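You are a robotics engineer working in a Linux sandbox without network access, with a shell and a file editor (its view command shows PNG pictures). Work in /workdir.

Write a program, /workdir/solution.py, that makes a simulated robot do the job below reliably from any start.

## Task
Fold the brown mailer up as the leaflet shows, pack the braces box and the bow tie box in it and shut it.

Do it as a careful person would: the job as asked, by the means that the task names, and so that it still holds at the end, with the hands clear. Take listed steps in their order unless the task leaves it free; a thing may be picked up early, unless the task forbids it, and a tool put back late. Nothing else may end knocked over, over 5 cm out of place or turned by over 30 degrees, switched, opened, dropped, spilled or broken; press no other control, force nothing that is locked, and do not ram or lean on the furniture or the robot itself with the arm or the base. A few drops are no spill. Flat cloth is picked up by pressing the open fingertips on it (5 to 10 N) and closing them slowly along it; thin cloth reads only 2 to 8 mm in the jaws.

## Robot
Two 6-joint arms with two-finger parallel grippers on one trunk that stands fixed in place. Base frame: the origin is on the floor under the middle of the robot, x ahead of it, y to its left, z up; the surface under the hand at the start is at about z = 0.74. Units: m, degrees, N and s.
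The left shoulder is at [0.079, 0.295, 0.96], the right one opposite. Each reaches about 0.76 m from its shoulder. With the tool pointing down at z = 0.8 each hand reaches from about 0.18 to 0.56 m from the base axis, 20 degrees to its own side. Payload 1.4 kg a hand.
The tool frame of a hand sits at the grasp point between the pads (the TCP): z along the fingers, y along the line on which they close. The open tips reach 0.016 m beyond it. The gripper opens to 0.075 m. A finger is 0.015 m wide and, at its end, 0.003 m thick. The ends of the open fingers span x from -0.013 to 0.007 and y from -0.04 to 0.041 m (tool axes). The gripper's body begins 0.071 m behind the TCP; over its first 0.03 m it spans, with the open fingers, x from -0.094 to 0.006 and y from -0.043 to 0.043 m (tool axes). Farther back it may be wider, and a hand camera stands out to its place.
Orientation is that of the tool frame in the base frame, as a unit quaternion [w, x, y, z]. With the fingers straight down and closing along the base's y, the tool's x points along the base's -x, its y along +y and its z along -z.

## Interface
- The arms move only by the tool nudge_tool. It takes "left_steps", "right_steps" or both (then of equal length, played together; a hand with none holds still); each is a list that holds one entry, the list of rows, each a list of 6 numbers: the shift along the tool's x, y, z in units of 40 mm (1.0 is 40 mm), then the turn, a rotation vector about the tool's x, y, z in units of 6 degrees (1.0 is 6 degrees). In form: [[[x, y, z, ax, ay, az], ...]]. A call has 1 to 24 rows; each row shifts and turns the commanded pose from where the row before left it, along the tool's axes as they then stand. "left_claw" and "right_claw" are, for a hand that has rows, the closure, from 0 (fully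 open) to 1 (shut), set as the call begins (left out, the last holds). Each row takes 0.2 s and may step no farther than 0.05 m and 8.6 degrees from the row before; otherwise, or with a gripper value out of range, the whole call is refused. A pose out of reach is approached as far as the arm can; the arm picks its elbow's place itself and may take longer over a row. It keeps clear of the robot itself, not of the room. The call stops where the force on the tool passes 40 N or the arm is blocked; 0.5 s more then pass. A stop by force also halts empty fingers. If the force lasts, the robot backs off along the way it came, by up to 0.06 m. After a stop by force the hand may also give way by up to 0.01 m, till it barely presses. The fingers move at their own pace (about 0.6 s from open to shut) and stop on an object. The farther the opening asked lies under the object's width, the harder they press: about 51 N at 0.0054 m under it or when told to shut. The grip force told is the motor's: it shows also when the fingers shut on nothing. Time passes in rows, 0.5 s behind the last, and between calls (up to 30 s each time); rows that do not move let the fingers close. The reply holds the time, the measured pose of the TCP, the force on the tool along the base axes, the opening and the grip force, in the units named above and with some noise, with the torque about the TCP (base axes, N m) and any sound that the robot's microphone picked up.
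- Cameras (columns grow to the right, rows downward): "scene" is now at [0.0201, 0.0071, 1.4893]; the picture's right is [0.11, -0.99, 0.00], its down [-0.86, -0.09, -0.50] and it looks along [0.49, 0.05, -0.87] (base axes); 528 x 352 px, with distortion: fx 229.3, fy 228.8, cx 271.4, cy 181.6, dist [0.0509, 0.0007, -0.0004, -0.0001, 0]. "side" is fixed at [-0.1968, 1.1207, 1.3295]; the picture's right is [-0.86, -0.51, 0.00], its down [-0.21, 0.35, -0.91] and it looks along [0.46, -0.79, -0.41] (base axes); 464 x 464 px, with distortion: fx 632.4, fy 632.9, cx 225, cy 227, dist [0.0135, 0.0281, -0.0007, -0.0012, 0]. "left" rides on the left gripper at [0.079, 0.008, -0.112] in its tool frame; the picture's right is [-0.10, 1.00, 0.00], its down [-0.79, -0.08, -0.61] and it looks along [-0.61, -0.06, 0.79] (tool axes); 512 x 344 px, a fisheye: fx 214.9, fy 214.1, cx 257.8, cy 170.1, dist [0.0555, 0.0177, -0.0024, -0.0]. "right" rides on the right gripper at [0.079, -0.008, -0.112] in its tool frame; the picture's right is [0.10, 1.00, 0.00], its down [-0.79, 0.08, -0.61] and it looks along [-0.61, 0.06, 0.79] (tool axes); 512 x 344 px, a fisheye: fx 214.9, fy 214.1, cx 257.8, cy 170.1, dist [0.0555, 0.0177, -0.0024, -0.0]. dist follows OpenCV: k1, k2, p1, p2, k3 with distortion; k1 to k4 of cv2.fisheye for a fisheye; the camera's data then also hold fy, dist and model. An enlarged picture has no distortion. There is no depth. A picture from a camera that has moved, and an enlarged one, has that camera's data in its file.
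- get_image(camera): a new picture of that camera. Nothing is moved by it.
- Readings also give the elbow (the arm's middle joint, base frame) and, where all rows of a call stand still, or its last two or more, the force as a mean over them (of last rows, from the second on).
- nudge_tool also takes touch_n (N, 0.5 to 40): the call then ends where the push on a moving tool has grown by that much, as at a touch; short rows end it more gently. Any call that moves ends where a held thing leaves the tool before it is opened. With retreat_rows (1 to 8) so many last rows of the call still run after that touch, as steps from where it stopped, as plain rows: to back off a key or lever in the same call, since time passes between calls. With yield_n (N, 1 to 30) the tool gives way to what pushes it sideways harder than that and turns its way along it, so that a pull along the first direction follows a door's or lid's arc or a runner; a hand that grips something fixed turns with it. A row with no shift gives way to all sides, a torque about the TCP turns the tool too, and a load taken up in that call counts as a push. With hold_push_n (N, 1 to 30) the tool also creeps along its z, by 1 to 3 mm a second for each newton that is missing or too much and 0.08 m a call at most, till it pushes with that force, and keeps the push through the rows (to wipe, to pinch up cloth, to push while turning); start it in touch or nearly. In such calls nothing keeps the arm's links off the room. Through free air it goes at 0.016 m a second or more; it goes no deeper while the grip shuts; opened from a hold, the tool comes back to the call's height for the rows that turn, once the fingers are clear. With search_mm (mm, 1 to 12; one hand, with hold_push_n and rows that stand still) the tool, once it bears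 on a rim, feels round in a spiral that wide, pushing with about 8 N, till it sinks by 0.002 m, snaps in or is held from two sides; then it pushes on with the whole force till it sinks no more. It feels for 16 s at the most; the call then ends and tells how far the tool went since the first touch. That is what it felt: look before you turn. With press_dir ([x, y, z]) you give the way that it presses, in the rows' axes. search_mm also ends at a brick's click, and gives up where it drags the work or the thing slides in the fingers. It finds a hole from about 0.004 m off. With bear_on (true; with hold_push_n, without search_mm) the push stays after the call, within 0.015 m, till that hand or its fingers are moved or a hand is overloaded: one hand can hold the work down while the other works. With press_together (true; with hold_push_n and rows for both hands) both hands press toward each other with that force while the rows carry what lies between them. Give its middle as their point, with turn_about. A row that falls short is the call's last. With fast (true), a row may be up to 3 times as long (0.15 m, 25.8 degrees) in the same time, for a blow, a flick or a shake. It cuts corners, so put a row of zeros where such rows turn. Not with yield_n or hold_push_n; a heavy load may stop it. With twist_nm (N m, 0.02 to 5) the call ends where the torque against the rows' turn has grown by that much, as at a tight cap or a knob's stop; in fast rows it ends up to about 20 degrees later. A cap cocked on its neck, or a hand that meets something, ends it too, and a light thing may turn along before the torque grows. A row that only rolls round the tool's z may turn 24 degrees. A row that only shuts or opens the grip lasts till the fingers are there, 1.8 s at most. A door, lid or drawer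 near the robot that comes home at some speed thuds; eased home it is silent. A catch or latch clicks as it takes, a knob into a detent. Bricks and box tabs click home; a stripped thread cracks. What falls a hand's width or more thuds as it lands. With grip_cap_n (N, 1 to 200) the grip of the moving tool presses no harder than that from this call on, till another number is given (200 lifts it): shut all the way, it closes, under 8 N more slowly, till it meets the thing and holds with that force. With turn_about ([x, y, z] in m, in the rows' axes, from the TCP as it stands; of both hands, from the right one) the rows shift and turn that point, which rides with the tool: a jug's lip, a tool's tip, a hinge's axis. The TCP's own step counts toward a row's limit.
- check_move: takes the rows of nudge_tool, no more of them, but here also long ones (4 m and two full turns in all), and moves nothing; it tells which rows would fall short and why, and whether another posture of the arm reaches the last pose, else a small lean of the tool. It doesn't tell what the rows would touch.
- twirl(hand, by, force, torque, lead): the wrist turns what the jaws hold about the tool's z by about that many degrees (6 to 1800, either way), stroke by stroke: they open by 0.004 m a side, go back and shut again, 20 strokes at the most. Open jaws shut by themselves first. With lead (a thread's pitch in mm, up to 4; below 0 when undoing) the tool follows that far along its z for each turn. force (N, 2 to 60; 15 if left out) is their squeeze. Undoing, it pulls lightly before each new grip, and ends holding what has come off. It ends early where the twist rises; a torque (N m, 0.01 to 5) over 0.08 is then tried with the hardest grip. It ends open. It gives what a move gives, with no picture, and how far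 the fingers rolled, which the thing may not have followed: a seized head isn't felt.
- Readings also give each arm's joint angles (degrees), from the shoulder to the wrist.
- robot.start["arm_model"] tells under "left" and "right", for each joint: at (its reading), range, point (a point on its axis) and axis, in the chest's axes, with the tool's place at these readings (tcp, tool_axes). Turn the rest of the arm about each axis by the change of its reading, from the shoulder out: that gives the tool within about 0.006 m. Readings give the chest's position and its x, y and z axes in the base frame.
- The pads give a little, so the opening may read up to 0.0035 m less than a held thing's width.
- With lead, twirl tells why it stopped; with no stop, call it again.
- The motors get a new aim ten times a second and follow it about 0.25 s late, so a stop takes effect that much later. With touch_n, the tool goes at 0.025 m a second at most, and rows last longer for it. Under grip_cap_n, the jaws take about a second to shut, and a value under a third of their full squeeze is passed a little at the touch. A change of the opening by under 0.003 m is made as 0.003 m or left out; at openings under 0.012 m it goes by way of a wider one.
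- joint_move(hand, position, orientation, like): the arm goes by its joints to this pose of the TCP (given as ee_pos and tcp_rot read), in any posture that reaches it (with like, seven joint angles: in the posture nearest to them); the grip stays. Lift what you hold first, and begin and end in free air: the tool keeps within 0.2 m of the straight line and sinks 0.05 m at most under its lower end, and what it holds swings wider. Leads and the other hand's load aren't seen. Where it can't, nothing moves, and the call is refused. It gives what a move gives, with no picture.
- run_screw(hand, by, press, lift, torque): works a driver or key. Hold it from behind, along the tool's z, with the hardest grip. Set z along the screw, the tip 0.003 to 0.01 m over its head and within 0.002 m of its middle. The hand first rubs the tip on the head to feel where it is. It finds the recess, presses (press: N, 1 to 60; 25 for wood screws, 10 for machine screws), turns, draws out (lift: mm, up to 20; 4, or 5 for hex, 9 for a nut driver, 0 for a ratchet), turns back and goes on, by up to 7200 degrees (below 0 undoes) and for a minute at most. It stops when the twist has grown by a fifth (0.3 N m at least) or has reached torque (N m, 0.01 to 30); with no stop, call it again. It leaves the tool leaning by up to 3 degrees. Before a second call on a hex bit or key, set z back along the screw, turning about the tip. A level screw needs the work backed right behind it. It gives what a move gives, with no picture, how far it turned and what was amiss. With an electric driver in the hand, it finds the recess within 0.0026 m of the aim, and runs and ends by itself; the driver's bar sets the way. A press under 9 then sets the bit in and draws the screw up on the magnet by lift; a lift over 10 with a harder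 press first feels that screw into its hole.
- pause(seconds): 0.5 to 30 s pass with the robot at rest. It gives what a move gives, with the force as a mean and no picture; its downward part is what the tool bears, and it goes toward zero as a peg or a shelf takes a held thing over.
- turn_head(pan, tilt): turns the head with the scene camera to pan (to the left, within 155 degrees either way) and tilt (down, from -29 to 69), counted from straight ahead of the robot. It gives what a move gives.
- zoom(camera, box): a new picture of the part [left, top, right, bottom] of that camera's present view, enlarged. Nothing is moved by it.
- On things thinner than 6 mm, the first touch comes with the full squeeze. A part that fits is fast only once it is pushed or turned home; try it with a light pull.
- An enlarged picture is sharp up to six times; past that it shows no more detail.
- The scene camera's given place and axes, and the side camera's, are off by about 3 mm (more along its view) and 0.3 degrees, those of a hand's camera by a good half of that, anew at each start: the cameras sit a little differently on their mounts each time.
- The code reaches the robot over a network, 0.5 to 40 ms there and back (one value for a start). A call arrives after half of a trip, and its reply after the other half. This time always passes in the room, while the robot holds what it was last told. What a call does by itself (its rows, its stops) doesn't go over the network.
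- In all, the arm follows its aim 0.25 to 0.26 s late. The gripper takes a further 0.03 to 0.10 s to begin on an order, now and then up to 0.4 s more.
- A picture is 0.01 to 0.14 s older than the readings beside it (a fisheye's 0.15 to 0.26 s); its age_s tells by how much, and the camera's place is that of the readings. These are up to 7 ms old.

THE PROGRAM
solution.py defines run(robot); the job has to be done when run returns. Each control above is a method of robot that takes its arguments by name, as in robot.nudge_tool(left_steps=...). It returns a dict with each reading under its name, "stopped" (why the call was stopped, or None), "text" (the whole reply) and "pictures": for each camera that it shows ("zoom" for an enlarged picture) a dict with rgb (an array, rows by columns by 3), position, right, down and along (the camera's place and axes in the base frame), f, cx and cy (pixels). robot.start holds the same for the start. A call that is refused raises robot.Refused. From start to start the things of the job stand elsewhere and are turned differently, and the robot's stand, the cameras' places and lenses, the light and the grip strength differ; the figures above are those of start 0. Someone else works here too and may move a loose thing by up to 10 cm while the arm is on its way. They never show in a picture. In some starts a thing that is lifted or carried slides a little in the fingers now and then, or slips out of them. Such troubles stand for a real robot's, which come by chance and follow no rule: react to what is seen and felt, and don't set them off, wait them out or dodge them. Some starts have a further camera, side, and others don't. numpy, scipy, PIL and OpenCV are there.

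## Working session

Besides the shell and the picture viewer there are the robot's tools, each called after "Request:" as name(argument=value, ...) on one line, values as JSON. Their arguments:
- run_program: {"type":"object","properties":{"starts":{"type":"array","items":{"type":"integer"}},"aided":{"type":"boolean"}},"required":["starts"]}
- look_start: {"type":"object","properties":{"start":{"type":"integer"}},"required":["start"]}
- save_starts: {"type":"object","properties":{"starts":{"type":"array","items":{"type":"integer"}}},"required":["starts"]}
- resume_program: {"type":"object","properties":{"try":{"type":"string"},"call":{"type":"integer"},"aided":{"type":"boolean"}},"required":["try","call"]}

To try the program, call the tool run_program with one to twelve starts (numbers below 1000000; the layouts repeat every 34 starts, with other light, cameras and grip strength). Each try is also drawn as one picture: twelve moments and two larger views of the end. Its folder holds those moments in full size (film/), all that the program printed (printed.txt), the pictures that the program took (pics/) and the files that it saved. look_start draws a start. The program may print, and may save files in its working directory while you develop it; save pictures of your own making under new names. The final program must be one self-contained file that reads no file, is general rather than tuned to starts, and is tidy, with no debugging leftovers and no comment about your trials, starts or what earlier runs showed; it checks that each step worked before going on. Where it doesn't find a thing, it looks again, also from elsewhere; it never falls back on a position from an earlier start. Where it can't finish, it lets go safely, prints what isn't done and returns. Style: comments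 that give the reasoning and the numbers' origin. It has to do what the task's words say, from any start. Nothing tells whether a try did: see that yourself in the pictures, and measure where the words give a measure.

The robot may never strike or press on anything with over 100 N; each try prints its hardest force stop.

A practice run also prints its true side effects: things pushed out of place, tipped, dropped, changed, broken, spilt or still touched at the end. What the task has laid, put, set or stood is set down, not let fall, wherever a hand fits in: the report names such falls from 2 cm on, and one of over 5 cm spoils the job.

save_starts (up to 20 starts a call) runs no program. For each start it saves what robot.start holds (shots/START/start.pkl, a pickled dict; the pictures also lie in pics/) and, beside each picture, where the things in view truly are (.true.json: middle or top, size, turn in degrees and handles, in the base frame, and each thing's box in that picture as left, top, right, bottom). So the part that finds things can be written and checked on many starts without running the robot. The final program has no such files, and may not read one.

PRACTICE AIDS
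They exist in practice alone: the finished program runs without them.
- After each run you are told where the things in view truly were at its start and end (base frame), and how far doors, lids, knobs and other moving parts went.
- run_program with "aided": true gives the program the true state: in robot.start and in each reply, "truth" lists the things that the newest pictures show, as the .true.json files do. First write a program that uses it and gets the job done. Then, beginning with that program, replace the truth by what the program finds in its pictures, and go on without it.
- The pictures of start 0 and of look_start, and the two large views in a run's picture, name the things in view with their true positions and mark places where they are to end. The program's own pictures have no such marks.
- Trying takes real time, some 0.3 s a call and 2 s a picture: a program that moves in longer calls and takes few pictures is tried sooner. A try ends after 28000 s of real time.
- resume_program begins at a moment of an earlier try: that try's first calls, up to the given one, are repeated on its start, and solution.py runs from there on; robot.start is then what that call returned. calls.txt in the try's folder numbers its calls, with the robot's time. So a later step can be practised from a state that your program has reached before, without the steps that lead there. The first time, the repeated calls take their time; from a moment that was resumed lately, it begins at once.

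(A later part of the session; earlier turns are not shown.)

Request:
run_program(starts=[60,61,62,64,65,66,67,68,69,70,71,72], aided=true)

```text
start 60: the program ran to its end; ended at 935 s after 612 calls; force stops 0; side effects: none; picture: runs/110_start60/film.png
truly, at the start (base frame, m): brown mailer middle [0.415, 0.09, 0.741], turned -143.0 degrees; braces box middle [0.402, -0.347, 0.749], turned -105.0 degrees; brown mailer inside top [0.417, 0.087, 0.743], turned -143.0 degrees; bow tie box middle [0.384, 0.373, 0.749], turned 151.0 degrees; brown mailer front wall middle [0.363, 0.159, 0.741], turned to 0.0 degrees (shut 90.0, open 0.0); brown mailer left front ear middle [0.456, 0.227, 0.741], turned to -0.0 degrees (shut 90.0, open 0.0); brown mailer right inner wall middle [0.262, -0.025, 0.741], turned to 0.0 degrees (shut 90.0, open 0.0); brown mailer right wall top middle [0.289, -0.005, 0.741], turned to 0.0 degrees (shut 90.0, open 0.0); brown mailer right front ear middle [0.272, 0.09, 0.741], turned to -0.0 degrees (shut 90.0, open 0.0); brown mailer right outer wall middle [0.316, 0.016, 0.741], turned to -0.0 degrees (shut 90.0, open 0.0); brown mailer right back ear middle [0.374, -0.047, 0.741], turned to 0.0 degrees (shut 90.0, open 0.0); brown mailer left outer wall middle [0.514, 0.164, 0.741], turned to -0.0 degrees (shut 90.0, open 0.0); brown mailer left wall top middle [0.541, 0.185, 0.741], turned to 0.0 degrees (shut 90.0, open 0.0); brown mailer left inner wall middle [0.568, 0.205, 0.741], turned to 0.0 degrees (shut 90.0, open 0.0); brown mailer right lid wing middle [0.435, -0.111, 0.741], turned to 0.0 degrees (shut 90.0, open 0.0); brown mailer back wall middle [0.467, 0.02, 0.741], turned to -0.0 degrees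 (shut 90.0, open 0.0)
truly, at the end (base frame, m): brown mailer middle [0.383, 0.0, 0.741], turned -89.0 degrees; braces box middle [0.383, -0.005, 0.752], turned -89.0 degrees; brown mailer inside top [0.387, 0.0, 0.743], turned -89.0 degrees; bow tie box middle [0.385, 0.003, 0.77], turned 91.0 degrees; brown mailer right wall top middle [0.384, -0.091, 0.803], turned to 82.7 degrees (shut 90.0, open 0.0); brown mailer left wall top middle [0.381, 0.09, 0.802], turned to 93.9 degrees (shut 90.0, open 0.0); brown mailer right front ear middle [0.352, -0.091, 0.771], turned to 89.5 degrees (shut 90.0, open 0.0); brown mailer right outer wall middle [0.384, -0.094, 0.772], turned to 89.6 degrees (shut 90.0, open 0.0); brown mailer left front ear middle [0.349, 0.089, 0.771], turned to 89.5 degrees (shut 90.0, open 0.0); brown mailer right inner wall middle [0.384, -0.087, 0.773], turned to 96.6 degrees (shut 90.0, open 0.0); brown mailer left outer wall middle [0.381, 0.093, 0.772], turned to 89.6 degrees (shut 90.0, open 0.0); brown mailer right lid wing middle [0.384, -0.081, 0.778], turned to 93.7 degrees (shut 90.0, open 0.0); brown mailer right back ear middle [0.415, -0.09, 0.77], turned to 89.5 degrees (shut 90.0, open 0.0); brown mailer left inner wall middle [0.381, 0.086, 0.772], turned to 85.4 degrees (shut 90.0, open 0.0); brown mailer left lid wing middle [0.382, 0.081, 0.778], turned to 92.0 degrees (shut 90.0, open 0.0); brown mailer left back ear middle [0.412, 0.09, 0.77], turned to 89.5 degrees (shut 90.0, open 0.0)
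truly, parts that move: brown mailer front wall turns from 90 (shut) to 0 (open) degrees: 0 at the start, 0 to 141.4 on the way, 89.2 at the end; brown mailer left front ear turns from 90 (shut) to 0 (open) degrees: -0 at the start, -6 to 145.2 on the way, 89.5 at the end; brown mailer right inner wall turns from 90 (shut) to 0 (open) degrees: 0 at the start, -1.6 to 111 on the way, 96.6 at the end; brown mailer right wall top turns from 90 (shut) to 0 (open) degrees: 0 at the start, -0.4 to 98.3 on the way, 82.7 at the end; brown mailer right front ear turns from 90 (shut) to 0 (open) degrees: -0 at the start, -13.6 to 149.9 on the way, 89.5 at the end; brown mailer right outer wall turns from 90 (shut) to 0 (open) degrees: -0 at the start, -0.2 to 90.4 on the way, 89.6 at the end; brown mailer right back ear turns from 90 (shut) to 0 (open) degrees: 0 at the start, -49.4 to 142.1 on the way, 89.5 at the end; brown mailer left outer wall turns from 90 (shut) to 0 (open) degrees: -0 at the start, -0 to 90.3 on the way, 89.6 at the end

start 61: the program ran to its end; ended at 933 s after 604 calls; force stops 0; side effects: none; picture: runs/110_start61/film.png
truly, at the start (base frame, m): brown mailer middle [0.444, -0.098, 0.741], turned -143.0 degrees; braces box middle [0.353, -0.501, 0.749], turned -168.0 degrees; brown mailer inside top [0.446, -0.101, 0.743], turned -143.0 degrees; bow tie box middle [0.364, 0.126, 0.749], turned -154.0 degrees; brown mailer right front ear middle [0.301, -0.099, 0.741], turned to -0.0 degrees (shut 90.0, open 0.0); brown mailer front wall middle [0.392, -0.029, 0.741], turned to 0.0 degrees (shut 90.0, open 0.0); brown mailer right outer wall middle [0.345, -0.173, 0.741], turned to -0.0 degrees (shut 90.0, open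 0.0); brown mailer right back ear middle [0.404, -0.236, 0.741], turned to 0.0 degrees (shut 90.0, open 0.0); brown mailer right inner wall middle [0.292, -0.213, 0.741], turned to 0.0 degrees (shut 90.0, open 0.0); brown mailer right wall top middle [0.318, -0.193, 0.741], turned to 0.0 degrees (shut 90.0, open 0.0); brown mailer right lid wing middle [0.465, -0.299, 0.741], turned to 0.0 degrees (shut 90.0, open 0.0); brown mailer left front ear middle [0.484, 0.04, 0.741], turned to -0.0 degrees (shut 90.0, open 0.0); brown mailer left outer wall middle [0.543, -0.023, 0.741], turned to -0.0 degrees (shut 90.0, open 0.0); brown mailer back wall middle [0.497, -0.168, 0.741], turned to -0.0 degrees (shut 90.0, open 0.0); brown mailer lid middle [0.548, -0.236, 0.741], turned to -0.0 degrees (shut 90.0, open 0.0); brown mailer left wall top middle [0.57, -0.003, 0.741], turned to 0.0 degrees (shut 90.0, open 0.0)
truly, at the end (base frame, m): brown mailer middle [0.382, 0.0, 0.741], turned -91.0 degrees; braces box middle [0.383, -0.003, 0.752], turned -91.0 degrees; brown mailer inside top [0.386, 0.0, 0.743], turned -91.0 degrees; bow tie box middle [0.383, 0.005, 0.77], turned 89.0 degrees; brown mailer right wall top middle [0.38, -0.09, 0.803], turned to 89.6 degrees (shut 90.0, open 0.0); brown mailer left wall top middle [0.383, 0.09, 0.803], turned to 89.8 degrees (shut 90.0, open 0.0); brown mailer right outer wall middle [0.38, -0.093, 0.772], turned to 89.5 degrees (shut 90.0, open 0.0); brown mailer left front ear middle [0.351, 0.091, 0.771], turned to 89.5 degrees (shut 90.0, open 0.0); brown mailer left outer wall middle [0.383, 0.094, 0.772], turned to 89.5 degrees (shut 90.0, open 0.0); brown mailer right inner wall middle [0.38, -0.086, 0.773], turned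 to 89.8 degrees (shut 90.0, open 0.0); brown mailer right lid wing middle [0.381, -0.081, 0.778], turned to 92.8 degrees (shut 90.0, open 0.0); brown mailer left inner wall middle [0.383, 0.087, 0.773], turned to 89.6 degrees (shut 90.0, open 0.0); brown mailer right back ear middle [0.411, -0.09, 0.77], turned to 89.5 degrees (shut 90.0, open 0.0); brown mailer left lid wing middle [0.383, 0.081, 0.778], turned to 93.9 degrees (shut 90.0, open 0.0); brown mailer left back ear middle [0.414, 0.09, 0.77], turned to 89.5 degrees (shut 90.0, open 0.0)
truly, parts that move: brown mailer right front ear turns from 90 (shut) to 0 (open) degrees: -0 at the start, -26.1 to 149.2 on the way, 89.5 at the end; brown mailer front wall turns from 90 (shut) to 0 (open) degrees: 0 at the start, 0 to 145.8 on the way, 89.2 at the end; brown mailer right outer wall turns from 90 (shut) to 0 (open) degrees: -0 at the start, -0.2 to 90.4 on the way, 89.5 at the end; brown mailer right back ear turns from 90 (shut) to 0 (open) degrees: 0 at the start, -49.8 to 142.2 on the way, 89.5 at the end; brown mailer right inner wall turns from 90 (shut) to 0 (open) degrees: 0 at the start, -1.9 to 109.9 on the way, 89.8 at the end; brown mailer right wall top turns from 90 (shut) to 0 (open) degrees: 0 at the start, -0.1 to 98.4 on the way, 89.6 at the end; brown mailer right lid wing turns from 90 (shut) to 0 (open) degrees: 0 at the start, 0 to 157.2 on the way, 92.8 at the end; brown mailer left front ear turns from 90 (shut) to 0 (open) degrees: -0 at the start, -18.8 to 146.8 on the way, 89.5 at the end

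start 62: the program ran to its end; ended at 927 s after 585 calls; force stops 0; side effects: none; picture: runs/110_start62/film.png
truly, at the start (base frame, m): brown mailer middle [0.462, -0.128, 0.741], turned -37.0 degrees; braces box middle [0.458, -0.461, 0.749], turned -90.0 degrees; brown mailer inside top [0.464, -0.124, 0.743], turned -37.0 degrees; bow tie box middle [0.357, 0.131, 0.749], turned -82.0 degrees; brown mailer left lid wing middle [0.484, 0.073, 0.741], turned to 0.0 degrees (shut 90.0, open 0.0)
truly, at the end (base frame, m): brown mailer middle [0.375, -0.002, 0.741], turned -94.0 degrees; braces box middle [0.374, -0.005, 0.752], turned 85.0 degrees; brown mailer inside top [0.379, -0.003, 0.743], turned -94.0 degrees; bow tie box middle [0.376, -0.003, 0.77], turned -94.0 degrees; brown mailer right wall top middle [0.369, -0.092, 0.803], turned to 90.2 degrees (shut 90.0, open 0.0); brown mailer left wall top middle [0.38, 0.088, 0.803], turned to 89.9 degrees (shut 90.0, open 0.0); brown mailer right outer wall middle [0.368, -0.096, 0.772], turned to 89.5 degrees (shut 90.0, open 0.0); brown mailer left front ear middle [0.349, 0.09, 0.771], turned to 89.5 degrees (shut 90.0, open 0.0); brown mailer right front ear middle [0.337, -0.09, 0.771], turned to 89.5 degrees (shut 90.0, open 0.0); brown mailer left outer wall middle [0.381, 0.091, 0.772], turned to 89.5 degrees (shut 90.0, open 0.0); brown mailer right inner wall middle [0.369, -0.088, 0.772], turned to 89.1 degrees (shut 90.0, open 0.0); brown mailer right lid wing middle [0.37, -0.082, 0.778], turned to 94.4 degrees (shut 90.0, open 0.0); brown mailer right back ear middle [0.399, -0.094, 0.77], turned to 89.5 degrees (shut 90.0, open 0.0); brown mailer left inner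 wall middle [0.38, 0.084, 0.773], turned to 89.4 degrees (shut 90.0, open 0.0); brown mailer left lid wing middle [0.38, 0.078, 0.778], turned to 94.1 degrees (shut 90.0, open 0.0); brown mailer left back ear middle [0.411, 0.086, 0.77], turned to 89.5 degrees (shut 90.0, open 0.0)
truly, parts that move: brown mailer left lid wing turns from 90 (shut) to 0 (open) degrees: 0 at the start, 0 to 159.7 on the way, 94.1 at the end; brown mailer right front ear turns from 90 (shut) to 0 (open) degrees: -0 at the start, -22.9 to 148.1 on the way, 89.5 at the end; brown mailer front wall turns from 90 (shut) to 0 (open) degrees: 0 at the start, 0 to 144.7 on the way, 89.2 at the end; brown mailer left front ear turns from 90 (shut) to 0 (open) degrees: -0 at the start, -14.6 to 149.1 on the way, 89.5 at the end; brown mailer right outer wall turns from 90 (shut) to 0 (open) degrees: -0 at the start, -0.2 to 90.4 on the way, 89.5 at the end; brown mailer left outer wall turns from 90 (shut) to 0 (open) degrees: -0 at the start, -0 to 90.4 on the way, 89.5 at the end; brown mailer left wall top turns from 90 (shut) to 0 (open) degrees: 0 at the start, -0.1 to 99.2 on the way, 89.9 at the end; brown mailer left back ear turns from 90 (shut) to 0 (open) degrees: 0 at the start, -48 to 140.5 on the way, 89.5 at the end

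start 64: the program ran to its end; ended at 934 s after 605 calls; force stops 0; side effects: none; picture: runs/110_start64/film.png
truly, at the start (base frame, m): brown mailer middle [0.419, 0.064, 0.741], turned -123.0 degrees; braces box middle [0.486, -0.277, 0.749], turned 100.0 degrees; brown mailer inside top [0.422, 0.062, 0.743], turned -123.0 degrees; bow tie box middle [0.347, 0.428, 0.749], turned -67.0 degrees; brown mailer right inner wall middle [0.315, -0.097, 0.741], turned to 0.0 degrees (shut 90.0, open 0.0); brown mailer right wall top middle [0.333, -0.069, 0.741], turned to 0.0 degrees (shut 90.0, open 0.0); brown mailer right outer wall middle [0.352, -0.04, 0.741], turned to -0.0 degrees (shut 90.0, open 0.0); brown mailer right back ear middle [0.429, -0.079, 0.741], turned to 0.0 degrees (shut 90.0, open 0.0); brown mailer right front ear middle [0.284, 0.014, 0.741], turned to -0.0 degrees (shut 90.0, open 0.0); brown mailer front wall middle [0.346, 0.111, 0.741], turned to 0.0 degrees (shut 90.0, open 0.0); brown mailer right lid wing middle [0.508, -0.117, 0.741], turned to 0.0 degrees (shut 90.0, open 0.0); brown mailer left front ear middle [0.408, 0.207, 0.741], turned to -0.0 degrees (shut 90.0, open 0.0); brown mailer back wall middle [0.492, 0.017, 0.741], turned to -0.0 degrees (shut 90.0, open 0.0); brown mailer left outer wall middle [0.485, 0.169, 0.741], turned to -0.0 degrees (shut 90.0, open 0.0); brown mailer left wall top middle [0.504, 0.197, 0.741], turned to 0.0 degrees (shut 90.0, open 0.0); brown mailer lid middle [0.564, -0.029, 0.741], turned to -0.0 degrees (shut 90.0, open 0.0)
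truly, at the end (base frame, m): brown mailer middle [0.376, 0.009, 0.741], turned -91.0 degrees; braces box middle [0.376, 0.005, 0.752], turned 88.0 degrees; brown mailer inside top [0.38, 0.009, 0.743], turned -91.0 degrees; bow tie box middle [0.378, 0.011, 0.77], turned -91.0 degrees; brown mailer left wall top middle [0.378, 0.099, 0.803], turned to 89.3 degrees (shut 90.0, open 0.0); brown mailer right wall top middle [0.374, -0.081, 0.803], turned to 88.2 degrees (shut 90.0, open 0.0); brown mailer left front ear middle [0.347, 0.1, 0.771], turned to 89.5 degrees (shut 90.0, open 0.0); brown mailer left outer wall middle [0.379, 0.102, 0.772], turned to 89.5 degrees (shut 90.0, open 0.0); brown mailer left inner wall middle [0.378, 0.095, 0.773], turned to 90.0 degrees (shut 90.0, open 0.0); brown mailer left lid wing middle [0.379, 0.09, 0.778], turned to 92.7 degrees (shut 90.0, open 0.0); brown mailer right front ear middle [0.342, -0.081, 0.771], turned to 89.5 degrees (shut 90.0, open 0.0); brown mailer right outer wall middle [0.374, -0.085, 0.772], turned to 89.5 degrees (shut 90.0, open 0.0); brown mailer left back ear middle [0.409, 0.098, 0.77], turned to 89.5 degrees (shut 90.0, open 0.0); brown mailer right inner wall middle [0.374, -0.078, 0.773], turned to 91.1 degrees (shut 90.0, open 0.0); brown mailer right lid wing middle [0.375, -0.072, 0.778], turned to 92.4 degrees (shut 90.0, open 0.0); brown mailer right back ear middle [0.405, -0.082, 0.77], turned to 89.5 degrees (shut 90.0, open 0.0)
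truly, parts that move: brown mailer right inner wall turns from 90 (shut) to 0 (open) degrees: 0 at the start, -1.8 to 109.3 on the way, 91.1 at the end; brown mailer right wall top turns from 90 (shut) to 0 (open) degrees: 0 at the start, -0.1 to 98.9 on the way, 88.2 at the end; brown mailer right outer wall turns from 90 (shut) to 0 (open) degrees: -0 at the start, -0.2 to 90.4 on the way, 89.5 at the end; brown mailer right back ear turns from 90 (shut) to 0 (open) degrees: 0 at the start, -49.5 to 142.1 on the way, 89.5 at the end; brown mailer right front ear turns from 90 (shut) to 0 (open) degrees: -0 at the start, -26 to 149.5 on the way, 89.5 at the end; brown mailer front wall turns from 90 (shut) to 0 (open) degrees: 0 at the start, 0 to 145.9 on the way, 89.2 at the end; brown mailer right lid wing turns from 90 (shut) to 0 (open) degrees: 0 at the start, 0 to 157 on the way, 92.4 at the end; brown mailer left front ear turns from 90 (shut) to 0 (open) degrees: -0 at the start, -18.3 to 145.3 on the way, 89.5 at the end

start 65: the program ran to its end; ended at 1011 s after 656 calls; force stops 0; side effects: none; picture: runs/110_start65/film.png
truly, at the start (base frame, m): brown mailer middle [0.484, -0.001, 0.741], turned 48.0 degrees; braces box middle [0.537, -0.365, 0.749], turned 27.0 degrees; brown mailer inside top [0.481, 0.001, 0.743], turned 48.0 degrees; bow tie box middle [0.558, 0.281, 0.749], turned 30.0 degrees; brown mailer lid middle [0.356, 0.114, 0.741], turned to -0.0 degrees (shut 90.0, open 0.0); brown mailer tuck flap middle [0.295, 0.169, 0.741], turned to -0.0 degrees (shut 90.0, open 0.0); brown mailer left lid wing middle [0.285, 0.037, 0.741], turned to 0.0 degrees (shut 90.0, open 0.0); brown mailer back wall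 middle [0.419, 0.057, 0.741], turned to -0.0 degrees (shut 90.0, open 0.0); brown mailer right lid wing middle [0.425, 0.192, 0.741], turned to 0.0 degrees (shut 90.0, open 0.0); brown mailer left back ear middle [0.343, -0.029, 0.741], turned to 0.0 degrees (shut 90.0, open 0.0); brown mailer right back ear middle [0.497, 0.141, 0.741], turned to 0.0 degrees (shut 90.0, open 0.0); brown mailer left outer wall middle [0.401, -0.093, 0.741], turned to -0.0 degrees (shut 90.0, open 0.0); brown mailer left wall top middle [0.378, -0.119, 0.741], turned to 0.0 degrees (shut 90.0, open 0.0); brown mailer right outer wall middle [0.567, 0.091, 0.741], turned to -0.0 degrees (shut 90.0, open 0.0); brown mailer left inner wall middle [0.356, -0.143, 0.741], turned to 0.0 degrees (shut 90.0, open 0.0); brown mailer right wall top middle [0.59, 0.116, 0.741], turned to 0.0 degrees (shut 90.0, open 0.0)
truly, at the end (base frame, m): brown mailer middle [0.383, -0.005, 0.741], turned -92.0 degrees; braces box middle [0.38, -0.01, 0.752], turned 88.0 degrees; brown mailer inside top [0.387, -0.005, 0.743], turned -92.0 degrees; bow tie box middle [0.381, -0.003, 0.77], turned -92.0 degrees; brown mailer right wall top middle [0.38, -0.095, 0.803], turned to 89.3 degrees (shut 90.0, open 0.0); brown mailer left wall top middle [0.386, 0.085, 0.803], turned to 89.4 degrees (shut 90.0, open 0.0); brown mailer right front ear middle [0.348, -0.094, 0.771], turned to 89.5 degrees (shut 90.0, open 0.0); brown mailer right outer wall middle [0.38, -0.099, 0.772], turned to 89.5 degrees (shut 90.0, open 0.0); brown mailer right inner wall middle [0.38, -0.091, 0.773], turned to 90.0 degrees (shut 90.0, open 0.0); brown mailer left front ear middle [0.354, 0.086, 0.771], turned to 89.5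 degrees (shut 90.0, open 0.0); brown mailer right lid wing middle [0.381, -0.086, 0.778], turned to 92.7 degrees (shut 90.0, open 0.0); brown mailer left outer wall middle [0.386, 0.088, 0.772], turned to 89.5 degrees (shut 90.0, open 0.0); brown mailer right back ear middle [0.411, -0.096, 0.77], turned to 89.5 degrees (shut 90.0, open 0.0); brown mailer left inner wall middle [0.386, 0.081, 0.773], turned to 89.9 degrees (shut 90.0, open 0.0); brown mailer left lid wing middle [0.386, 0.076, 0.778], turned to 92.8 degrees (shut 90.0, open 0.0); brown mailer left back ear middle [0.417, 0.084, 0.77], turned to 89.5 degrees (shut 90.0, open 0.0)
truly, parts that move: brown mailer lid turns from 90 (shut) to 0 (open) degrees: -0 at the start, -75.5 to 91.2 on the way, 91.2 at the end; brown mailer tuck flap turns from 90 (shut) to 0 (open) degrees: -0 at the start, -0 to 144.5 on the way, 88.4 at the end; brown mailer left lid wing turns from 90 (shut) to 0 (open) degrees: 0 at the start, 0 to 157.3 on the way, 92.8 at the end; brown mailer back wall turns from 90 (shut) to 0 (open) degrees: -0 at the start, -0.2 to 153.9 on the way, 91.2 at the end; brown mailer right lid wing turns from 90 (shut) to 0 (open) degrees: 0 at the start, 0 to 157.8 on the way, 92.7 at the end; brown mailer left back ear turns from 90 (shut) to 0 (open) degrees: 0 at the start, -48.2 to 138.3 on the way, 89.5 at the end; brown mailer right back ear turns from 90 (shut) to 0 (open) degrees: 0 at the start, -51 to 137.9 on the way, 89.5 at the end; brown mailer left outer wall turns from 90 (shut) to 0 (open) degrees: -0 at the start, -0 to 90.4 on the way, 89.5 at the end

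start 66: the program ran to its end; ended at 973 s after 636 calls; force stops 0; side effects: none; picture: runs/110_start66/film.png
truly, at the start (base frame, m): brown mailer middle [0.472, 0.026, 0.741], turned -132.0 degrees; braces box middle [0.518, -0.405, 0.749], turned 131.0 degrees; brown mailer inside top [0.475, 0.024, 0.743], turned -132.0 degrees; bow tie box middle [0.622, 0.286, 0.749], turned -94.0 degrees; brown mailer right inner wall middle [0.344, -0.116, 0.741], turned to 0.0 degrees (shut 90.0, open 0.0); brown mailer right wall top middle [0.366, -0.091, 0.741], turned to 0.0 degrees (shut 90.0, open 0.0); brown mailer right back ear middle [0.459, -0.116, 0.741], turned to 0.0 degrees (shut 90.0, open 0.0); brown mailer right outer wall middle [0.389, -0.066, 0.741], turned to -0.0 degrees (shut 90.0, open 0.0); brown mailer right lid wing middle [0.531, -0.167, 0.741], turned to 0.0 degrees (shut 90.0, open 0.0); brown mailer right front ear middle [0.331, -0.002, 0.741], turned to -0.0 degrees (shut 90.0, open 0.0); brown mailer back wall middle [0.537, -0.032, 0.741], turned to -0.0 degrees (shut 90.0, open 0.0); brown mailer lid middle [0.6, -0.089, 0.741], turned to -0.0 degrees (shut 90.0, open 0.0); brown mailer front wall middle [0.407, 0.084, 0.741], turned to 0.0 degrees (shut 90.0, open 0.0); brown mailer tuck flap middle [0.661, -0.144, 0.741], turned to -0.0 degrees (shut 90.0, open 0.0); brown mailer left back ear middle [0.612, 0.054, 0.741], turned to 0.0 degrees (shut 90.0, open 0.0); brown mailer left lid wing middle [0.67, -0.012, 0.741], turned to 0.0 degrees (shut 90.0, open 0.0)
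truly, at the end (base frame, m): brown mailer middle [0.37, -0.004, 0.741], turned -92.0 degrees; braces box middle [0.369, -0.005, 0.752], turned -92.0 degrees; brown mailer inside top [0.374, -0.004, 0.743], turned -92.0 degrees; bow tie box middle [0.372, -0.001, 0.77], turned 88.0 degrees; brown mailer left wall top middle [0.373, 0.087, 0.803], turned to 88.3 degrees (shut 90.0, open 0.0); brown mailer right wall top middle [0.367, -0.094, 0.803], turned to 82.1 degrees (shut 90.0, open 0.0); brown mailer left front ear middle [0.341, 0.088, 0.771], turned to 89.5 degrees (shut 90.0, open 0.0); brown mailer left outer wall middle [0.373, 0.09, 0.772], turned to 89.5 degrees (shut 90.0, open 0.0); brown mailer right front ear middle [0.335, -0.093, 0.771], turned to 89.5 degrees (shut 90.0, open 0.0); brown mailer right outer wall middle [0.367, -0.097, 0.772], turned to 89.6 degrees (shut 90.0, open 0.0); brown mailer left inner wall middle [0.373, 0.083, 0.773], turned to 91.0 degrees (shut 90.0, open 0.0); brown mailer right inner wall middle [0.367, -0.09, 0.773], turned to 97.1 degrees (shut 90.0, open 0.0); brown mailer left lid wing middle [0.373, 0.077, 0.778], turned to 93.5 degrees (shut 90.0, open 0.0); brown mailer right lid wing middle [0.368, -0.085, 0.778], turned to 92.6 degrees (shut 90.0, open 0.0); brown mailer left back ear middle [0.404, 0.085, 0.77], turned to 89.5 degrees (shut 90.0, open 0.0); brown mailer right back ear middle [0.398, -0.095, 0.77], turned to 89.5 degrees (shut 90.0, open 0.0)
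truly, parts that move: brown mailer right inner wall turns from 90 (shut) to 0 (open) degrees: 0 at the start, -2.1 to 110.1 on the way, 97.1 at the end; brown mailer right wall top turns from 90 (shut) to 0 (open) degrees: 0 at the start, -0.1 to 98.4 on the way, 82.1 at the end; brown mailer right back ear turns from 90 (shut) to 0 (open) degrees: 0 at the start, -50.9 to 137.7 on the way, 89.5 at the end; brown mailer right outer wall turns from 90 (shut) to 0 (open) degrees: -0 at the start, -0.2 to 90.4 on the way, 89.6 at the end; brown mailer right lid wing turns from 90 (shut) to 0 (open) degrees: 0 at the start, 0 to 156.9 on the way, 92.6 at the end; brown mailer right front ear turns from 90 (shut) to 0 (open) degrees: -0 at the start, -23.2 to 149.5 on the way, 89.5 at the end; brown mailer back wall turns from 90 (shut) to 0 (open) degrees: -0 at the start, -0.2 to 153.8 on the way, 91.2 at the end; brown mailer lid turns from 90 (shut) to 0 (open) degrees: -0 at the start, -75 to 91.2 on the way, 91.2 at the end

start 67: the program ran to its end; ended at 908 s after 579 calls; force stops 0; side effects: none; picture: runs/110_start67/film.png
truly, at the start (base frame, m): brown mailer middle [0.35, -0.066, 0.741], turned -94.0 degrees; braces box middle [0.349, -0.449, 0.749], turned 81.0 degrees; brown mailer inside top [0.354, -0.066, 0.743], turned -94.0 degrees; bow tie box middle [0.418, 0.261, 0.749], turned -157.0 degrees; brown mailer right wall top middle [0.338, -0.223, 0.741], turned to 0.0 degrees (shut 90.0, open 0.0); brown mailer right outer wall middle [0.341, -0.189, 0.741], turned to -0.0 degrees (shut 90.0, open 0.0); brown mailer right inner wall middle [0.336, -0.256, 0.741], turned to 0.0 degrees (shut 90.0, open 0.0);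 brown mailer right back ear middle [0.427, -0.187, 0.741], turned to 0.0 degrees (shut 90.0, open 0.0); brown mailer left front ear middle [0.273, 0.055, 0.741], turned to -0.0 degrees (shut 90.0, open 0.0); brown mailer right front ear middle [0.256, -0.174, 0.741], turned to -0.0 degrees (shut 90.0, open 0.0); brown mailer left outer wall middle [0.359, 0.058, 0.741], turned to -0.0 degrees (shut 90.0, open 0.0); brown mailer left wall top middle [0.362, 0.092, 0.741], turned to 0.0 degrees (shut 90.0, open 0.0); brown mailer left inner wall middle [0.364, 0.125, 0.741], turned to 0.0 degrees (shut 90.0, open 0.0); brown mailer right lid wing middle [0.515, -0.183, 0.741], turned to 0.0 degrees (shut 90.0, open 0.0); brown mailer front wall middle [0.263, -0.059, 0.741], turned to -0.0 degrees (shut 90.0, open 0.0); brown mailer back wall middle [0.437, -0.072, 0.741], turned to -0.0 degrees (shut 90.0, open 0.0)
truly, at the end (base frame, m): brown mailer middle [0.368, 0.002, 0.741], turned -92.0 degrees; braces box middle [0.367, 0.001, 0.752], turned 87.0 degrees; brown mailer inside top [0.372, 0.002, 0.743], turned -92.0 degrees; bow tie box middle [0.366, 0.001, 0.77], turned 88.0 degrees; brown mailer left wall top middle [0.372, 0.092, 0.802], turned to 93.8 degrees (shut 90.0, open 0.0); brown mailer right wall top middle [0.365, -0.088, 0.803], turned to 88.0 degrees (shut 90.0, open 0.0); brown mailer left front ear middle [0.34, 0.094, 0.771], turned to 89.5 degrees (shut 90.0, open 0.0); brown mailer left outer wall middle [0.372, 0.096, 0.772], turned to 89.6 degrees (shut 90.0, open 0.0); brown mailer right outer wall middle [0.364, -0.091, 0.772], turned to 89.5 degrees (shut 90.0, open 0.0); brown mailer right front ear middle [0.333, -0.086, 0.771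], turned to 89.5 degrees (shut 90.0, open 0.0); brown mailer left inner wall middle [0.372, 0.089, 0.772], turned to 85.5 degrees (shut 90.0, open 0.0); brown mailer right inner wall middle [0.365, -0.084, 0.773], turned to 91.3 degrees (shut 90.0, open 0.0); brown mailer left lid wing middle [0.372, 0.082, 0.778], turned to 94.7 degrees (shut 90.0, open 0.0); brown mailer right lid wing middle [0.366, -0.078, 0.778], turned to 93.5 degrees (shut 90.0, open 0.0); brown mailer right back ear middle [0.395, -0.089, 0.77], turned to 89.5 degrees (shut 90.0, open 0.0); brown mailer left back ear middle [0.403, 0.091, 0.77], turned to 89.5 degrees (shut 90.0, open 0.0)
truly, parts that move: brown mailer right wall top turns from 90 (shut) to 0 (open) degrees: 0 at the start, -0.1 to 98.1 on the way, 88 at the end; brown mailer right outer wall turns from 90 (shut) to 0 (open) degrees: -0 at the start, -0.2 to 90.4 on the way, 89.5 at the end; brown mailer right inner wall turns from 90 (shut) to 0 (open) degrees: 0 at the start, -1.9 to 109.2 on the way, 91.3 at the end; brown mailer right back ear turns from 90 (shut) to 0 (open) degrees: 0 at the start, -51.1 to 139.6 on the way, 89.5 at the end; brown mailer left front ear turns from 90 (shut) to 0 (open) degrees: -0 at the start, -20.2 to 149.1 on the way, 89.5 at the end; brown mailer right front ear turns from 90 (shut) to 0 (open) degrees: -0 at the start, -27.9 to 150.1 on the way, 89.5 at the end; brown mailer left outer wall turns from 90 (shut) to 0 (open) degrees: -0 at the start, -0 to 90.4 on the way, 89.6 at the end; brown mailer left wall top turns from 90 (shut) to 0 (open) degrees: 0 at the start, -0.1 to 99.4 on the way, 93.8 at the end

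start 68: the program ran to its end; ended at 981 s after 638 calls; force stops 3, the hardest at 40 N; side effects: none; picture: runs/110_start68/film.png
truly, at the start (base frame, m): brown mailer middle [0.463, 0.097, 0.741], turned -152.0 degrees; braces box middle [0.426, -0.341, 0.749], turned 78.0 degrees; brown mailer inside top [0.465, 0.094, 0.743], turned -152.0 degrees; bow tie box middle [0.434, 0.474, 0.749], turned 112.0 degrees; brown mailer right front ear middle [0.321, 0.119, 0.741], turned to -0.0 degrees (shut 90.0, open 0.0); brown mailer front wall middle [0.422, 0.174, 0.741], turned to 0.0 degrees (shut 90.0, open 0.0); brown mailer right outer wall middle [0.353, 0.039, 0.741], turned to -0.0 degrees (shut 90.0, open 0.0); brown mailer right wall top middle [0.323, 0.024, 0.741], turned to 0.0 degrees (shut 90.0, open 0.0); brown mailer left front ear middle [0.524, 0.227, 0.741], turned to -0.0 degrees (shut 90.0, open 0.0); brown mailer right inner wall middle [0.294, 0.008, 0.741], turned to 0.0 degrees (shut 90.0, open 0.0); brown mailer left outer wall middle [0.572, 0.155, 0.741], turned to -0.0 degrees (shut 90.0, open 0.0); brown mailer right back ear middle [0.401, -0.032, 0.741], turned to 0.0 degrees (shut 90.0, open 0.0); brown mailer back wall middle [0.503, 0.02, 0.741], turned to -0.0 degrees (shut 90.0, open 0.0); brown mailer left wall top middle [0.602, 0.171, 0.741], turned to 0.0 degrees (shut 90.0, open 0.0); brown mailer left back ear middle [0.604, 0.075, 0.741], turned to 0.0 degrees (shut 90.0, open 0.0); brown mailer left inner wall middle [0.632, 0.187, 0.741], turned to 0.0 degrees (shut 90.0, open 0.0)
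truly, at the end (base frame, m): brown mailer middle [0.381, 0.009, 0.741], turned -90.0 degrees; braces box middle [0.38, 0.006, 0.752], turned -89.0 degrees; brown mailer inside top [0.385, 0.009, 0.743], turned -90.0 degrees; bow tie box middle [0.382, 0.012, 0.77], turned 90.0 degrees; brown mailer left wall top middle [0.381, 0.099, 0.803], turned to 82.3 degrees (shut 90.0, open 0.0); brown mailer right wall top middle [0.381, -0.081, 0.802], turned to 91.6 degrees (shut 90.0, open 0.0); brown mailer left front ear middle [0.349, 0.099, 0.771], turned to 89.5 degrees (shut 90.0, open 0.0); brown mailer left outer wall middle [0.381, 0.102, 0.772], turned to 89.6 degrees (shut 90.0, open 0.0); brown mailer left inner wall middle [0.381, 0.095, 0.773], turned to 96.9 degrees (shut 90.0, open 0.0); brown mailer left lid wing middle [0.382, 0.09, 0.778], turned to 92.9 degrees (shut 90.0, open 0.0); brown mailer left back ear middle [0.412, 0.099, 0.77], turned to 89.5 degrees (shut 90.0, open 0.0); brown mailer right front ear middle [0.349, -0.081, 0.771], turned to 89.5 degrees (shut 90.0, open 0.0); brown mailer right outer wall middle [0.381, -0.085, 0.772], turned to 89.6 degrees (shut 90.0, open 0.0); brown mailer right inner wall middle [0.381, -0.077, 0.772], turned to 87.7 degrees (shut 90.0, open 0.0); brown mailer right lid wing middle [0.382, -0.072, 0.778], turned to 92.8 degrees (shut 90.0, open 0.0); brown mailer right back ear middle [0.412, -0.081, 0.77], turned to 89.5 degrees (shut 90.0, open 0.0)
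truly, parts that move: brown mailer right front ear turns from 90 (shut) to 0 (open) degrees: -0 at the start, -27.2 to 149.4 on the way, 89.5 at the end; brown mailer front wall turns from 90 (shut) to 0 (open) degrees: 0 at the start, 0 to 146.3 on the way, 89.2 at the end; brown mailer right outer wall turns from 90 (shut) to 0 (open) degrees: -0 at the start, -0.2 to 90.4 on the way, 89.6 at the end; brown mailer right wall top turns from 90 (shut) to 0 (open) degrees: 0 at the start, 0 to 98.3 on the way, 91.6 at the end; brown mailer left front ear turns from 90 (shut) to 0 (open) degrees: -0 at the start, -19.6 to 143.8 on the way, 89.5 at the end; brown mailer right inner wall turns from 90 (shut) to 0 (open) degrees: 0 at the start, -2.1 to 110.2 on the way, 87.7 at the end; brown mailer left outer wall turns from 90 (shut) to 0 (open) degrees: -0 at the start, -0 to 90.4 on the way, 89.6 at the end; brown mailer right back ear turns from 90 (shut) to 0 (open) degrees: 0 at the start, -50.2 to 138.6 on the way, 89.5 at the end

start 69: the program ran to its end; ended at 969 s after 629 calls; force stops 1, the hardest at 40 N; side effects: none; picture: runs/110_start69/film.png
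truly, at the start (base frame, m): brown mailer middle [0.502, -0.087, 0.741], turned 58.0 degrees; braces box middle [0.561, -0.458, 0.749], turned 61.0 degrees; brown mailer inside top [0.499, -0.084, 0.743], turned 58.0 degrees; bow tie box middle [0.417, 0.412, 0.749], turned -70.0 degrees; brown mailer left inner wall middle [0.401, -0.249, 0.741], turned to 0.0 degrees (shut 90.0, open 0.0); brown mailer left back ear middle [0.369, -0.139, 0.741], turned to 0.0 degrees (shut 90.0, open 0.0); brown mailer left wall top middle [0.419, -0.221, 0.741], turned to 0.0 degrees (shut 90.0, open 0.0); brown mailer left outer wall middle [0.437, -0.192, 0.741], turned to -0.0 degrees (shut 90.0, open 0.0); brown mailer left lid wing middle [0.3, -0.084, 0.741], turned to 0.0 degrees (shut 90.0, open 0.0); brown mailer left front ear middle [0.514, -0.229, 0.741], turned to -0.0 degrees (shut 90.0, open 0.0); brown mailer back wall middle [0.428, -0.041, 0.741], turned to -0.0 degrees (shut 90.0, open 0.0); brown mailer lid middle [0.356, 0.004, 0.741], turned to -0.0 degrees (shut 90.0, open 0.0); brown mailer tuck flap middle [0.286, 0.047, 0.741], turned to -0.0 degrees (shut 90.0, open 0.0); brown mailer front wall middle [0.576, -0.132, 0.741], turned to 0.0 degrees (shut 90.0, open 0.0); brown mailer right back ear middle [0.49, 0.056, 0.741], turned to 0.0 degrees (shut 90.0, open 0.0); brown mailer right lid wing middle [0.41, 0.093, 0.741], turned to 0.0 degrees (shut 90.0, open 0.0)
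truly, at the end (base frame, m): brown mailer middle [0.375, -0.012, 0.741], turned -93.0 degrees; braces box middle [0.375, -0.014, 0.752], turned 86.0 degrees; brown mailer inside top [0.379, -0.012, 0.743], turned -93.0 degrees; bow tie box middle [0.375, -0.006, 0.77], turned -94.0 degrees; brown mailer right wall top middle [0.37, -0.102, 0.803], turned to 80.6 degrees (shut 90.0, open 0.0); brown mailer left wall top middle [0.381, 0.078, 0.802], turned to 91.0 degrees (shut 90.0, open 0.0); brown mailer right front ear middle [0.338, -0.1, 0.771], turned to 89.5 degrees (shut 90.0, open 0.0); brown mailer right outer wall middle [0.37, -0.105, 0.772], turned to 89.6 degrees (shut 90.0, open 0.0); brown mailer left front ear middle [0.349, 0.08, 0.771], turned to 89.5 degrees (shut 90.0, open 0.0); brown mailer left outer wall middle [0.381, 0.082, 0.772], turned to 89.5 degrees (shut 90.0, open 0.0); brown mailer right inner wall middle [0.37, -0.098, 0.774], turned to 98.6 degrees (shut 90.0, open 0.0); brown mailer right lid wing middle [0.371, -0.093, 0.778], turned to 92.7 degrees (shut 90.0, open 0.0); brown mailer left inner wall middle [0.381, 0.075, 0.772], turned to 88.4 degrees (shut 90.0, open 0.0); brown mailer right back ear middle [0.401, -0.104, 0.77], turned to 89.5 degrees (shut 90.0, open 0.0); brown mailer left lid wing middle [0.381, 0.069, 0.778], turned to 92.5 degrees (shut 90.0, open 0.0); brown mailer left back ear middle [0.412, 0.076, 0.77], turned to 89.5 degrees (shut 90.0, open 0.0)
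truly, parts that move: brown mailer left inner wall turns from 90 (shut) to 0 (open) degrees: 0 at the start, 0 to 108.9 on the way, 88.4 at the end; brown mailer left back ear turns from 90 (shut) to 0 (open) degrees: 0 at the start, -50 to 143.5 on the way, 89.5 at the end; brown mailer left wall top turns from 90 (shut) to 0 (open) degrees: 0 at the start, -0.1 to 99.2 on the way, 91 at the end; brown mailer left outer wall turns from 90 (shut) to 0 (open) degrees: -0 at the start, -0 to 90.4 on the way, 89.5 at the end; brown mailer left lid wing turns from 90 (shut) to 0 (open) degrees: 0 at the start, 0 to 157.9 on the way, 92.5 at the end; brown mailer left front ear turns from 90 (shut) to 0 (open) degrees: -0 at the start, -6 to 148.4 on the way, 89.5 at the end; brown mailer back wall turns from 90 (shut) to 0 (open) degrees: -0 at the start, -0.2 to 154.3 on the way, 91.1 at the end; brown mailer lid turns from 90 (shut) to 0 (open) degrees: -0 at the start, -74 to 91.3 on the way, 90.9 at the end

start 70: the program ran to its end; ended at 993 s after 650 calls; force stops 1, the hardest at 40 N; side effects: none; picture: runs/110_start70/film.png
truly, at the start (base frame, m): brown mailer middle [0.448, -0.141, 0.741], turned -82.0 degrees; braces box middle [0.497, -0.549, 0.749], turned -20.0 degrees; brown mailer inside top [0.452, -0.141, 0.743], turned -82.0 degrees; bow tie box middle [0.565, 0.263, 0.749], turned -151.0 degrees; brown mailer right front ear middle [0.38, -0.268, 0.741], turned to -0.0 degrees (shut 90.0, open 0.0); brown mailer front wall middle [0.362, -0.154, 0.741], turned to 0.0 degrees (shut 90.0, open 0.0); brown mailer right outer wall middle [0.466, -0.264, 0.741], turned to -0.0 degrees (shut 90.0, open 0.0);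 brown mailer right wall top middle [0.471, -0.298, 0.741], turned to 0.0 degrees (shut 90.0, open 0.0); brown mailer right inner wall middle [0.476, -0.33, 0.741], turned to 0.0 degrees (shut 90.0, open 0.0); brown mailer left front ear middle [0.347, -0.04, 0.741], turned to -0.0 degrees (shut 90.0, open 0.0); brown mailer right back ear middle [0.55, -0.243, 0.741], turned to 0.0 degrees (shut 90.0, open 0.0); brown mailer back wall middle [0.534, -0.129, 0.741], turned to -0.0 degrees (shut 90.0, open 0.0); brown mailer left outer wall middle [0.43, -0.019, 0.741], turned to -0.0 degrees (shut 90.0, open 0.0); brown mailer left wall top middle [0.425, 0.015, 0.741], turned to 0.0 degrees (shut 90.0, open 0.0); brown mailer left back ear middle [0.516, -0.015, 0.741], turned to 0.0 degrees (shut 90.0, open 0.0); brown mailer left inner wall middle [0.42, 0.048, 0.741], turned to 0.0 degrees (shut 90.0, open 0.0)
truly, at the end (base frame, m): brown mailer middle [0.373, -0.001, 0.741], turned -92.0 degrees; braces box middle [0.375, -0.003, 0.752], turned 88.0 degrees; brown mailer inside top [0.377, -0.002, 0.743], turned -92.0 degrees; bow tie box middle [0.372, 0.002, 0.77], turned 87.0 degrees; brown mailer right wall top middle [0.369, -0.092, 0.803], turned to 81.8 degrees (shut 90.0, open 0.0); brown mailer left wall top middle [0.377, 0.089, 0.803], turned to 89.6 degrees (shut 90.0, open 0.0); brown mailer right outer wall middle [0.369, -0.095, 0.772], turned to 89.6 degrees (shut 90.0, open 0.0); brown mailer right front ear middle [0.337, -0.09, 0.771], turned to 89.5 degrees (shut 90.0, open 0.0); brown mailer right inner wall middle [0.369, -0.088, 0.773], turned to 97.5 degrees (shut 90.0, open 0.0); brown mailer left front ear middle [0.345, 0.09,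 0.771], turned to 89.5 degrees (shut 90.0, open 0.0); brown mailer right lid wing middle [0.37, -0.082, 0.778], turned to 92.4 degrees (shut 90.0, open 0.0); brown mailer left outer wall middle [0.377, 0.092, 0.772], turned to 89.5 degrees (shut 90.0, open 0.0); brown mailer right back ear middle [0.4, -0.093, 0.77], turned to 89.5 degrees (shut 90.0, open 0.0); brown mailer left inner wall middle [0.377, 0.085, 0.773], turned to 89.7 degrees (shut 90.0, open 0.0); brown mailer left lid wing middle [0.377, 0.079, 0.778], turned to 92.7 degrees (shut 90.0, open 0.0); brown mailer left back ear middle [0.408, 0.087, 0.77], turned to 89.5 degrees (shut 90.0, open 0.0)
truly, parts that move: brown mailer right front ear turns from 90 (shut) to 0 (open) degrees: -0 at the start, -22.2 to 148.8 on the way, 89.5 at the end; brown mailer front wall turns from 90 (shut) to 0 (open) degrees: 0 at the start, 0 to 144.5 on the way, 89.2 at the end; brown mailer right outer wall turns from 90 (shut) to 0 (open) degrees: -0 at the start, -0.2 to 90.4 on the way, 89.6 at the end; brown mailer right wall top turns from 90 (shut) to 0 (open) degrees: 0 at the start, -0.2 to 97.9 on the way, 81.8 at the end; brown mailer right inner wall turns from 90 (shut) to 0 (open) degrees: 0 at the start, -2.1 to 110.1 on the way, 97.5 at the end; brown mailer left front ear turns from 90 (shut) to 0 (open) degrees: -0 at the start, -13.6 to 146.5 on the way, 89.5 at the end; brown mailer right back ear turns from 90 (shut) to 0 (open) degrees: 0 at the start, -49.2 to 138.8 on the way, 89.5 at the end; brown mailer back wall turns from 90 (shut) to 0 (open) degrees: -0 at the start, -0.2 to 153.4 on the way, 91.2 at the end

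start 71: the program ran to its end; ended at 955 s after 620 calls; force stops 1, the hardest at 40 N; side effects: none; picture: runs/110_start71/film.png
truly, at the start (base frame, m): brown mailer middle [0.405, 0.004, 0.741], turned -142.0 degrees; braces box middle [0.326, -0.359, 0.749], turned 177.0 degrees; brown mailer inside top [0.408, 0.001, 0.743], turned -142.0 degrees; bow tie box middle [0.437, 0.364, 0.749], turned 86.0 degrees; brown mailer right inner wall middle [0.255, -0.114, 0.741], turned to 0.0 degrees (shut 90.0, open 0.0); brown mailer right wall top middle [0.281, -0.093, 0.741], turned to 0.0 degrees (shut 90.0, open 0.0); brown mailer right back ear middle [0.367, -0.134, 0.741], turned to 0.0 degrees (shut 90.0, open 0.0); brown mailer right outer wall middle [0.307, -0.072, 0.741], turned to -0.0 degrees (shut 90.0, open 0.0); brown mailer front wall middle [0.352, 0.072, 0.741], turned to 0.0 degrees (shut 90.0, open 0.0); brown mailer right lid wing middle [0.429, -0.197, 0.741], turned to 0.0 degrees (shut 90.0, open 0.0); brown mailer left front ear middle [0.443, 0.142, 0.741], turned to -0.0 degrees (shut 90.0, open 0.0); brown mailer right front ear middle [0.262, 0.001, 0.741], turned to -0.0 degrees (shut 90.0, open 0.0); brown mailer back wall middle [0.459, -0.065, 0.741], turned to -0.0 degrees (shut 90.0, open 0.0); brown mailer lid middle [0.511, -0.132, 0.741], turned to -0.0 degrees (shut 90.0, open 0.0); brown mailer left outer wall middle [0.503, 0.08, 0.741], turned to -0.0 degrees (shut 90.0, open 0.0); brown mailer left wall top middle [0.53, 0.101, 0.741], turned to 0.0 degrees (shut 90.0, open 0.0)
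truly, at the end (base frame, m): brown mailer middle [0.374, 0.002, 0.741], turned -90.0 degrees; braces box middle [0.372, 0.002, 0.752], turned -90.0 degrees; brown mailer inside top [0.378, 0.002, 0.743], turned -90.0 degrees; bow tie box middle [0.374, 0.004, 0.77], turned -90.0 degrees; brown mailer right wall top middle [0.374, -0.088, 0.803], turned to 90.4 degrees (shut 90.0, open 0.0); brown mailer left wall top middle [0.375, 0.092, 0.803], turned to 89.5 degrees (shut 90.0, open 0.0); brown mailer right outer wall middle [0.374, -0.092, 0.772], turned to 89.5 degrees (shut 90.0, open 0.0); brown mailer right front ear middle [0.342, -0.088, 0.771], turned to 89.5 degrees (shut 90.0, open 0.0); brown mailer left front ear middle [0.343, 0.092, 0.771], turned to 89.5 degrees (shut 90.0, open 0.0); brown mailer left outer wall middle [0.375, 0.096, 0.772], turned to 89.5 degrees (shut 90.0, open 0.0); brown mailer right inner wall middle [0.374, -0.084, 0.772], turned to 88.9 degrees (shut 90.0, open 0.0); brown mailer left inner wall middle [0.375, 0.088, 0.773], turned to 89.8 degrees (shut 90.0, open 0.0); brown mailer right lid wing middle [0.374, -0.078, 0.778], turned to 94.4 degrees (shut 90.0, open 0.0); brown mailer left lid wing middle [0.376, 0.083, 0.778], turned to 93.5 degrees (shut 90.0, open 0.0); brown mailer right back ear middle [0.405, -0.088, 0.77], turned to 89.5 degrees (shut 90.0, open 0.0); brown mailer left back ear middle [0.406, 0.092, 0.77], turned to 89.5 degrees (shut 90.0, open 0.0)
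truly, parts that move: brown mailer right inner wall turns from 90 (shut) to 0 (open) degrees: 0 at the start, -1.6 to 109.4 on the way, 88.9 at the end; brown mailer right wall top turns from 90 (shut) to 0 (open) degrees: 0 at the start, 0 to 97.7 on the way, 90.4 at the end; brown mailer right back ear turns from 90 (shut) to 0 (open) degrees: 0 at the start, -51 to 137 on the way, 89.5 at the end; brown mailer right outer wall turns from 90 (shut) to 0 (open) degrees: -0 at the start, -0.2 to 90.4 on the way, 89.5 at the end; brown mailer front wall turns from 90 (shut) to 0 (open) degrees: 0 at the start, 0 to 145 on the way, 89.2 at the end; brown mailer right lid wing turns from 90 (shut) to 0 (open) degrees: 0 at the start, 0 to 159.8 on the way, 94.4 at the end; brown mailer left front ear turns from 90 (shut) to 0 (open) degrees: -0 at the start, -15.7 to 150.4 on the way, 89.5 at the end; brown mailer right front ear turns from 90 (shut) to 0 (open) degrees: -0 at the start, -23.5 to 149.6 on the way, 89.5 at the end

start 72: the program ran to its end; ended at 944 s after 608 calls; force stops 0; side effects: none; picture: runs/110_start72/film.png
truly, at the start (base frame, m): brown mailer middle [0.361, 0.025, 0.741], turned 42.0 degrees; braces box middle [0.407, -0.316, 0.749], turned 21.0 degrees; brown mailer inside top [0.358, 0.028, 0.743], turned 42.0 degrees; bow tie box middle [0.456, 0.374, 0.749], turned 10.0 degrees; brown mailer left front ear middle [0.334, -0.116, 0.741], turned to -0.0 degrees (shut 90.0, open 0.0); brown mailer right lid wing middle [0.321, 0.223, 0.741], turned to 0.0 degrees (shut 90.0, open 0.0); brown mailer right back ear middle [0.388, 0.166, 0.741], turned to 0.0 degrees (shut 90.0, open 0.0); brown mailer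 left wall top middle [0.245, -0.082, 0.741], turned to 0.0 degrees (shut 90.0, open 0.0); brown mailer left outer wall middle [0.27, -0.059, 0.741], turned to -0.0 degrees (shut 90.0, open 0.0); brown mailer left inner wall middle [0.22, -0.104, 0.741], turned to 0.0 degrees (shut 90.0, open 0.0); brown mailer lid middle [0.245, 0.152, 0.741], turned to -0.0 degrees (shut 90.0, open 0.0); brown mailer back wall middle [0.302, 0.089, 0.741], turned to -0.0 degrees (shut 90.0, open 0.0); brown mailer right outer wall middle [0.453, 0.109, 0.741], turned to -0.0 degrees (shut 90.0, open 0.0); brown mailer front wall middle [0.42, -0.039, 0.741], turned to 0.0 degrees (shut 90.0, open 0.0); brown mailer right wall top middle [0.478, 0.132, 0.741], turned to 0.0 degrees (shut 90.0, open 0.0); brown mailer tuck flap middle [0.19, 0.212, 0.741], turned to -0.0 degrees (shut 90.0, open 0.0)
truly, at the end (base frame, m): brown mailer middle [0.378, -0.004, 0.741], turned -93.0 degrees; braces box middle [0.376, -0.009, 0.752], turned 87.0 degrees; brown mailer inside top [0.382, -0.005, 0.743], turned -93.0 degrees; bow tie box middle [0.379, -0.002, 0.77], turned -94.0 degrees; brown mailer right wall top middle [0.373, -0.095, 0.803], turned to 88.6 degrees (shut 90.0, open 0.0); brown mailer left wall top middle [0.383, 0.086, 0.802], turned to 93.4 degrees (shut 90.0, open 0.0); brown mailer right outer wall middle [0.372, -0.098, 0.772], turned to 89.5 degrees (shut 90.0, open 0.0); brown mailer right front ear middle [0.341, -0.093, 0.771], turned to 89.5 degrees (shut 90.0, open 0.0); brown mailer left front ear middle [0.351, 0.087, 0.771], turned to 89.5 degrees (shut 90.0, open 0.0); brown mailer left outer wall middle [0.383, 0.089, 0.772], turned to 89.6 degrees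 (shut 90.0, open 0.0); brown mailer right inner wall middle [0.373, -0.091, 0.773], turned to 90.8 degrees (shut 90.0, open 0.0); brown mailer right lid wing middle [0.374, -0.085, 0.778], turned to 92.8 degrees (shut 90.0, open 0.0); brown mailer right back ear middle [0.403, -0.096, 0.77], turned to 89.5 degrees (shut 90.0, open 0.0); brown mailer left inner wall middle [0.382, 0.082, 0.772], turned to 85.9 degrees (shut 90.0, open 0.0); brown mailer left lid wing middle [0.383, 0.076, 0.778], turned to 93.6 degrees (shut 90.0, open 0.0); brown mailer left back ear middle [0.413, 0.084, 0.77], turned to 89.5 degrees (shut 90.0, open 0.0)
truly, parts that move: brown mailer left front ear turns from 90 (shut) to 0 (open) degrees: -0 at the start, -19.7 to 146.3 on the way, 89.5 at the end; brown mailer right lid wing turns from 90 (shut) to 0 (open) degrees: 0 at the start, 0 to 157.2 on the way, 92.8 at the end; brown mailer right back ear turns from 90 (shut) to 0 (open) degrees: 0 at the start, -51.4 to 138.9 on the way, 89.5 at the end; brown mailer left wall top turns from 90 (shut) to 0 (open) degrees: 0 at the start, -0.1 to 99.3 on the way, 93.4 at the end; brown mailer left outer wall turns from 90 (shut) to 0 (open) degrees: -0 at the start, -0 to 90.4 on the way, 89.6 at the end; brown mailer left inner wall turns from 90 (shut) to 0 (open) degrees: 0 at the start, 0 to 108.8 on the way, 85.9 at the end; brown mailer lid turns from 90 (shut) to 0 (open) degrees: -0 at the start, -71.8 to 91.2 on the way, 91.2 at the end; brown mailer back wall turns from 90 (shut) to 0 (open) degrees: -0 at the start, -0.2 to 154 on the way, 91.2 at the end
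```

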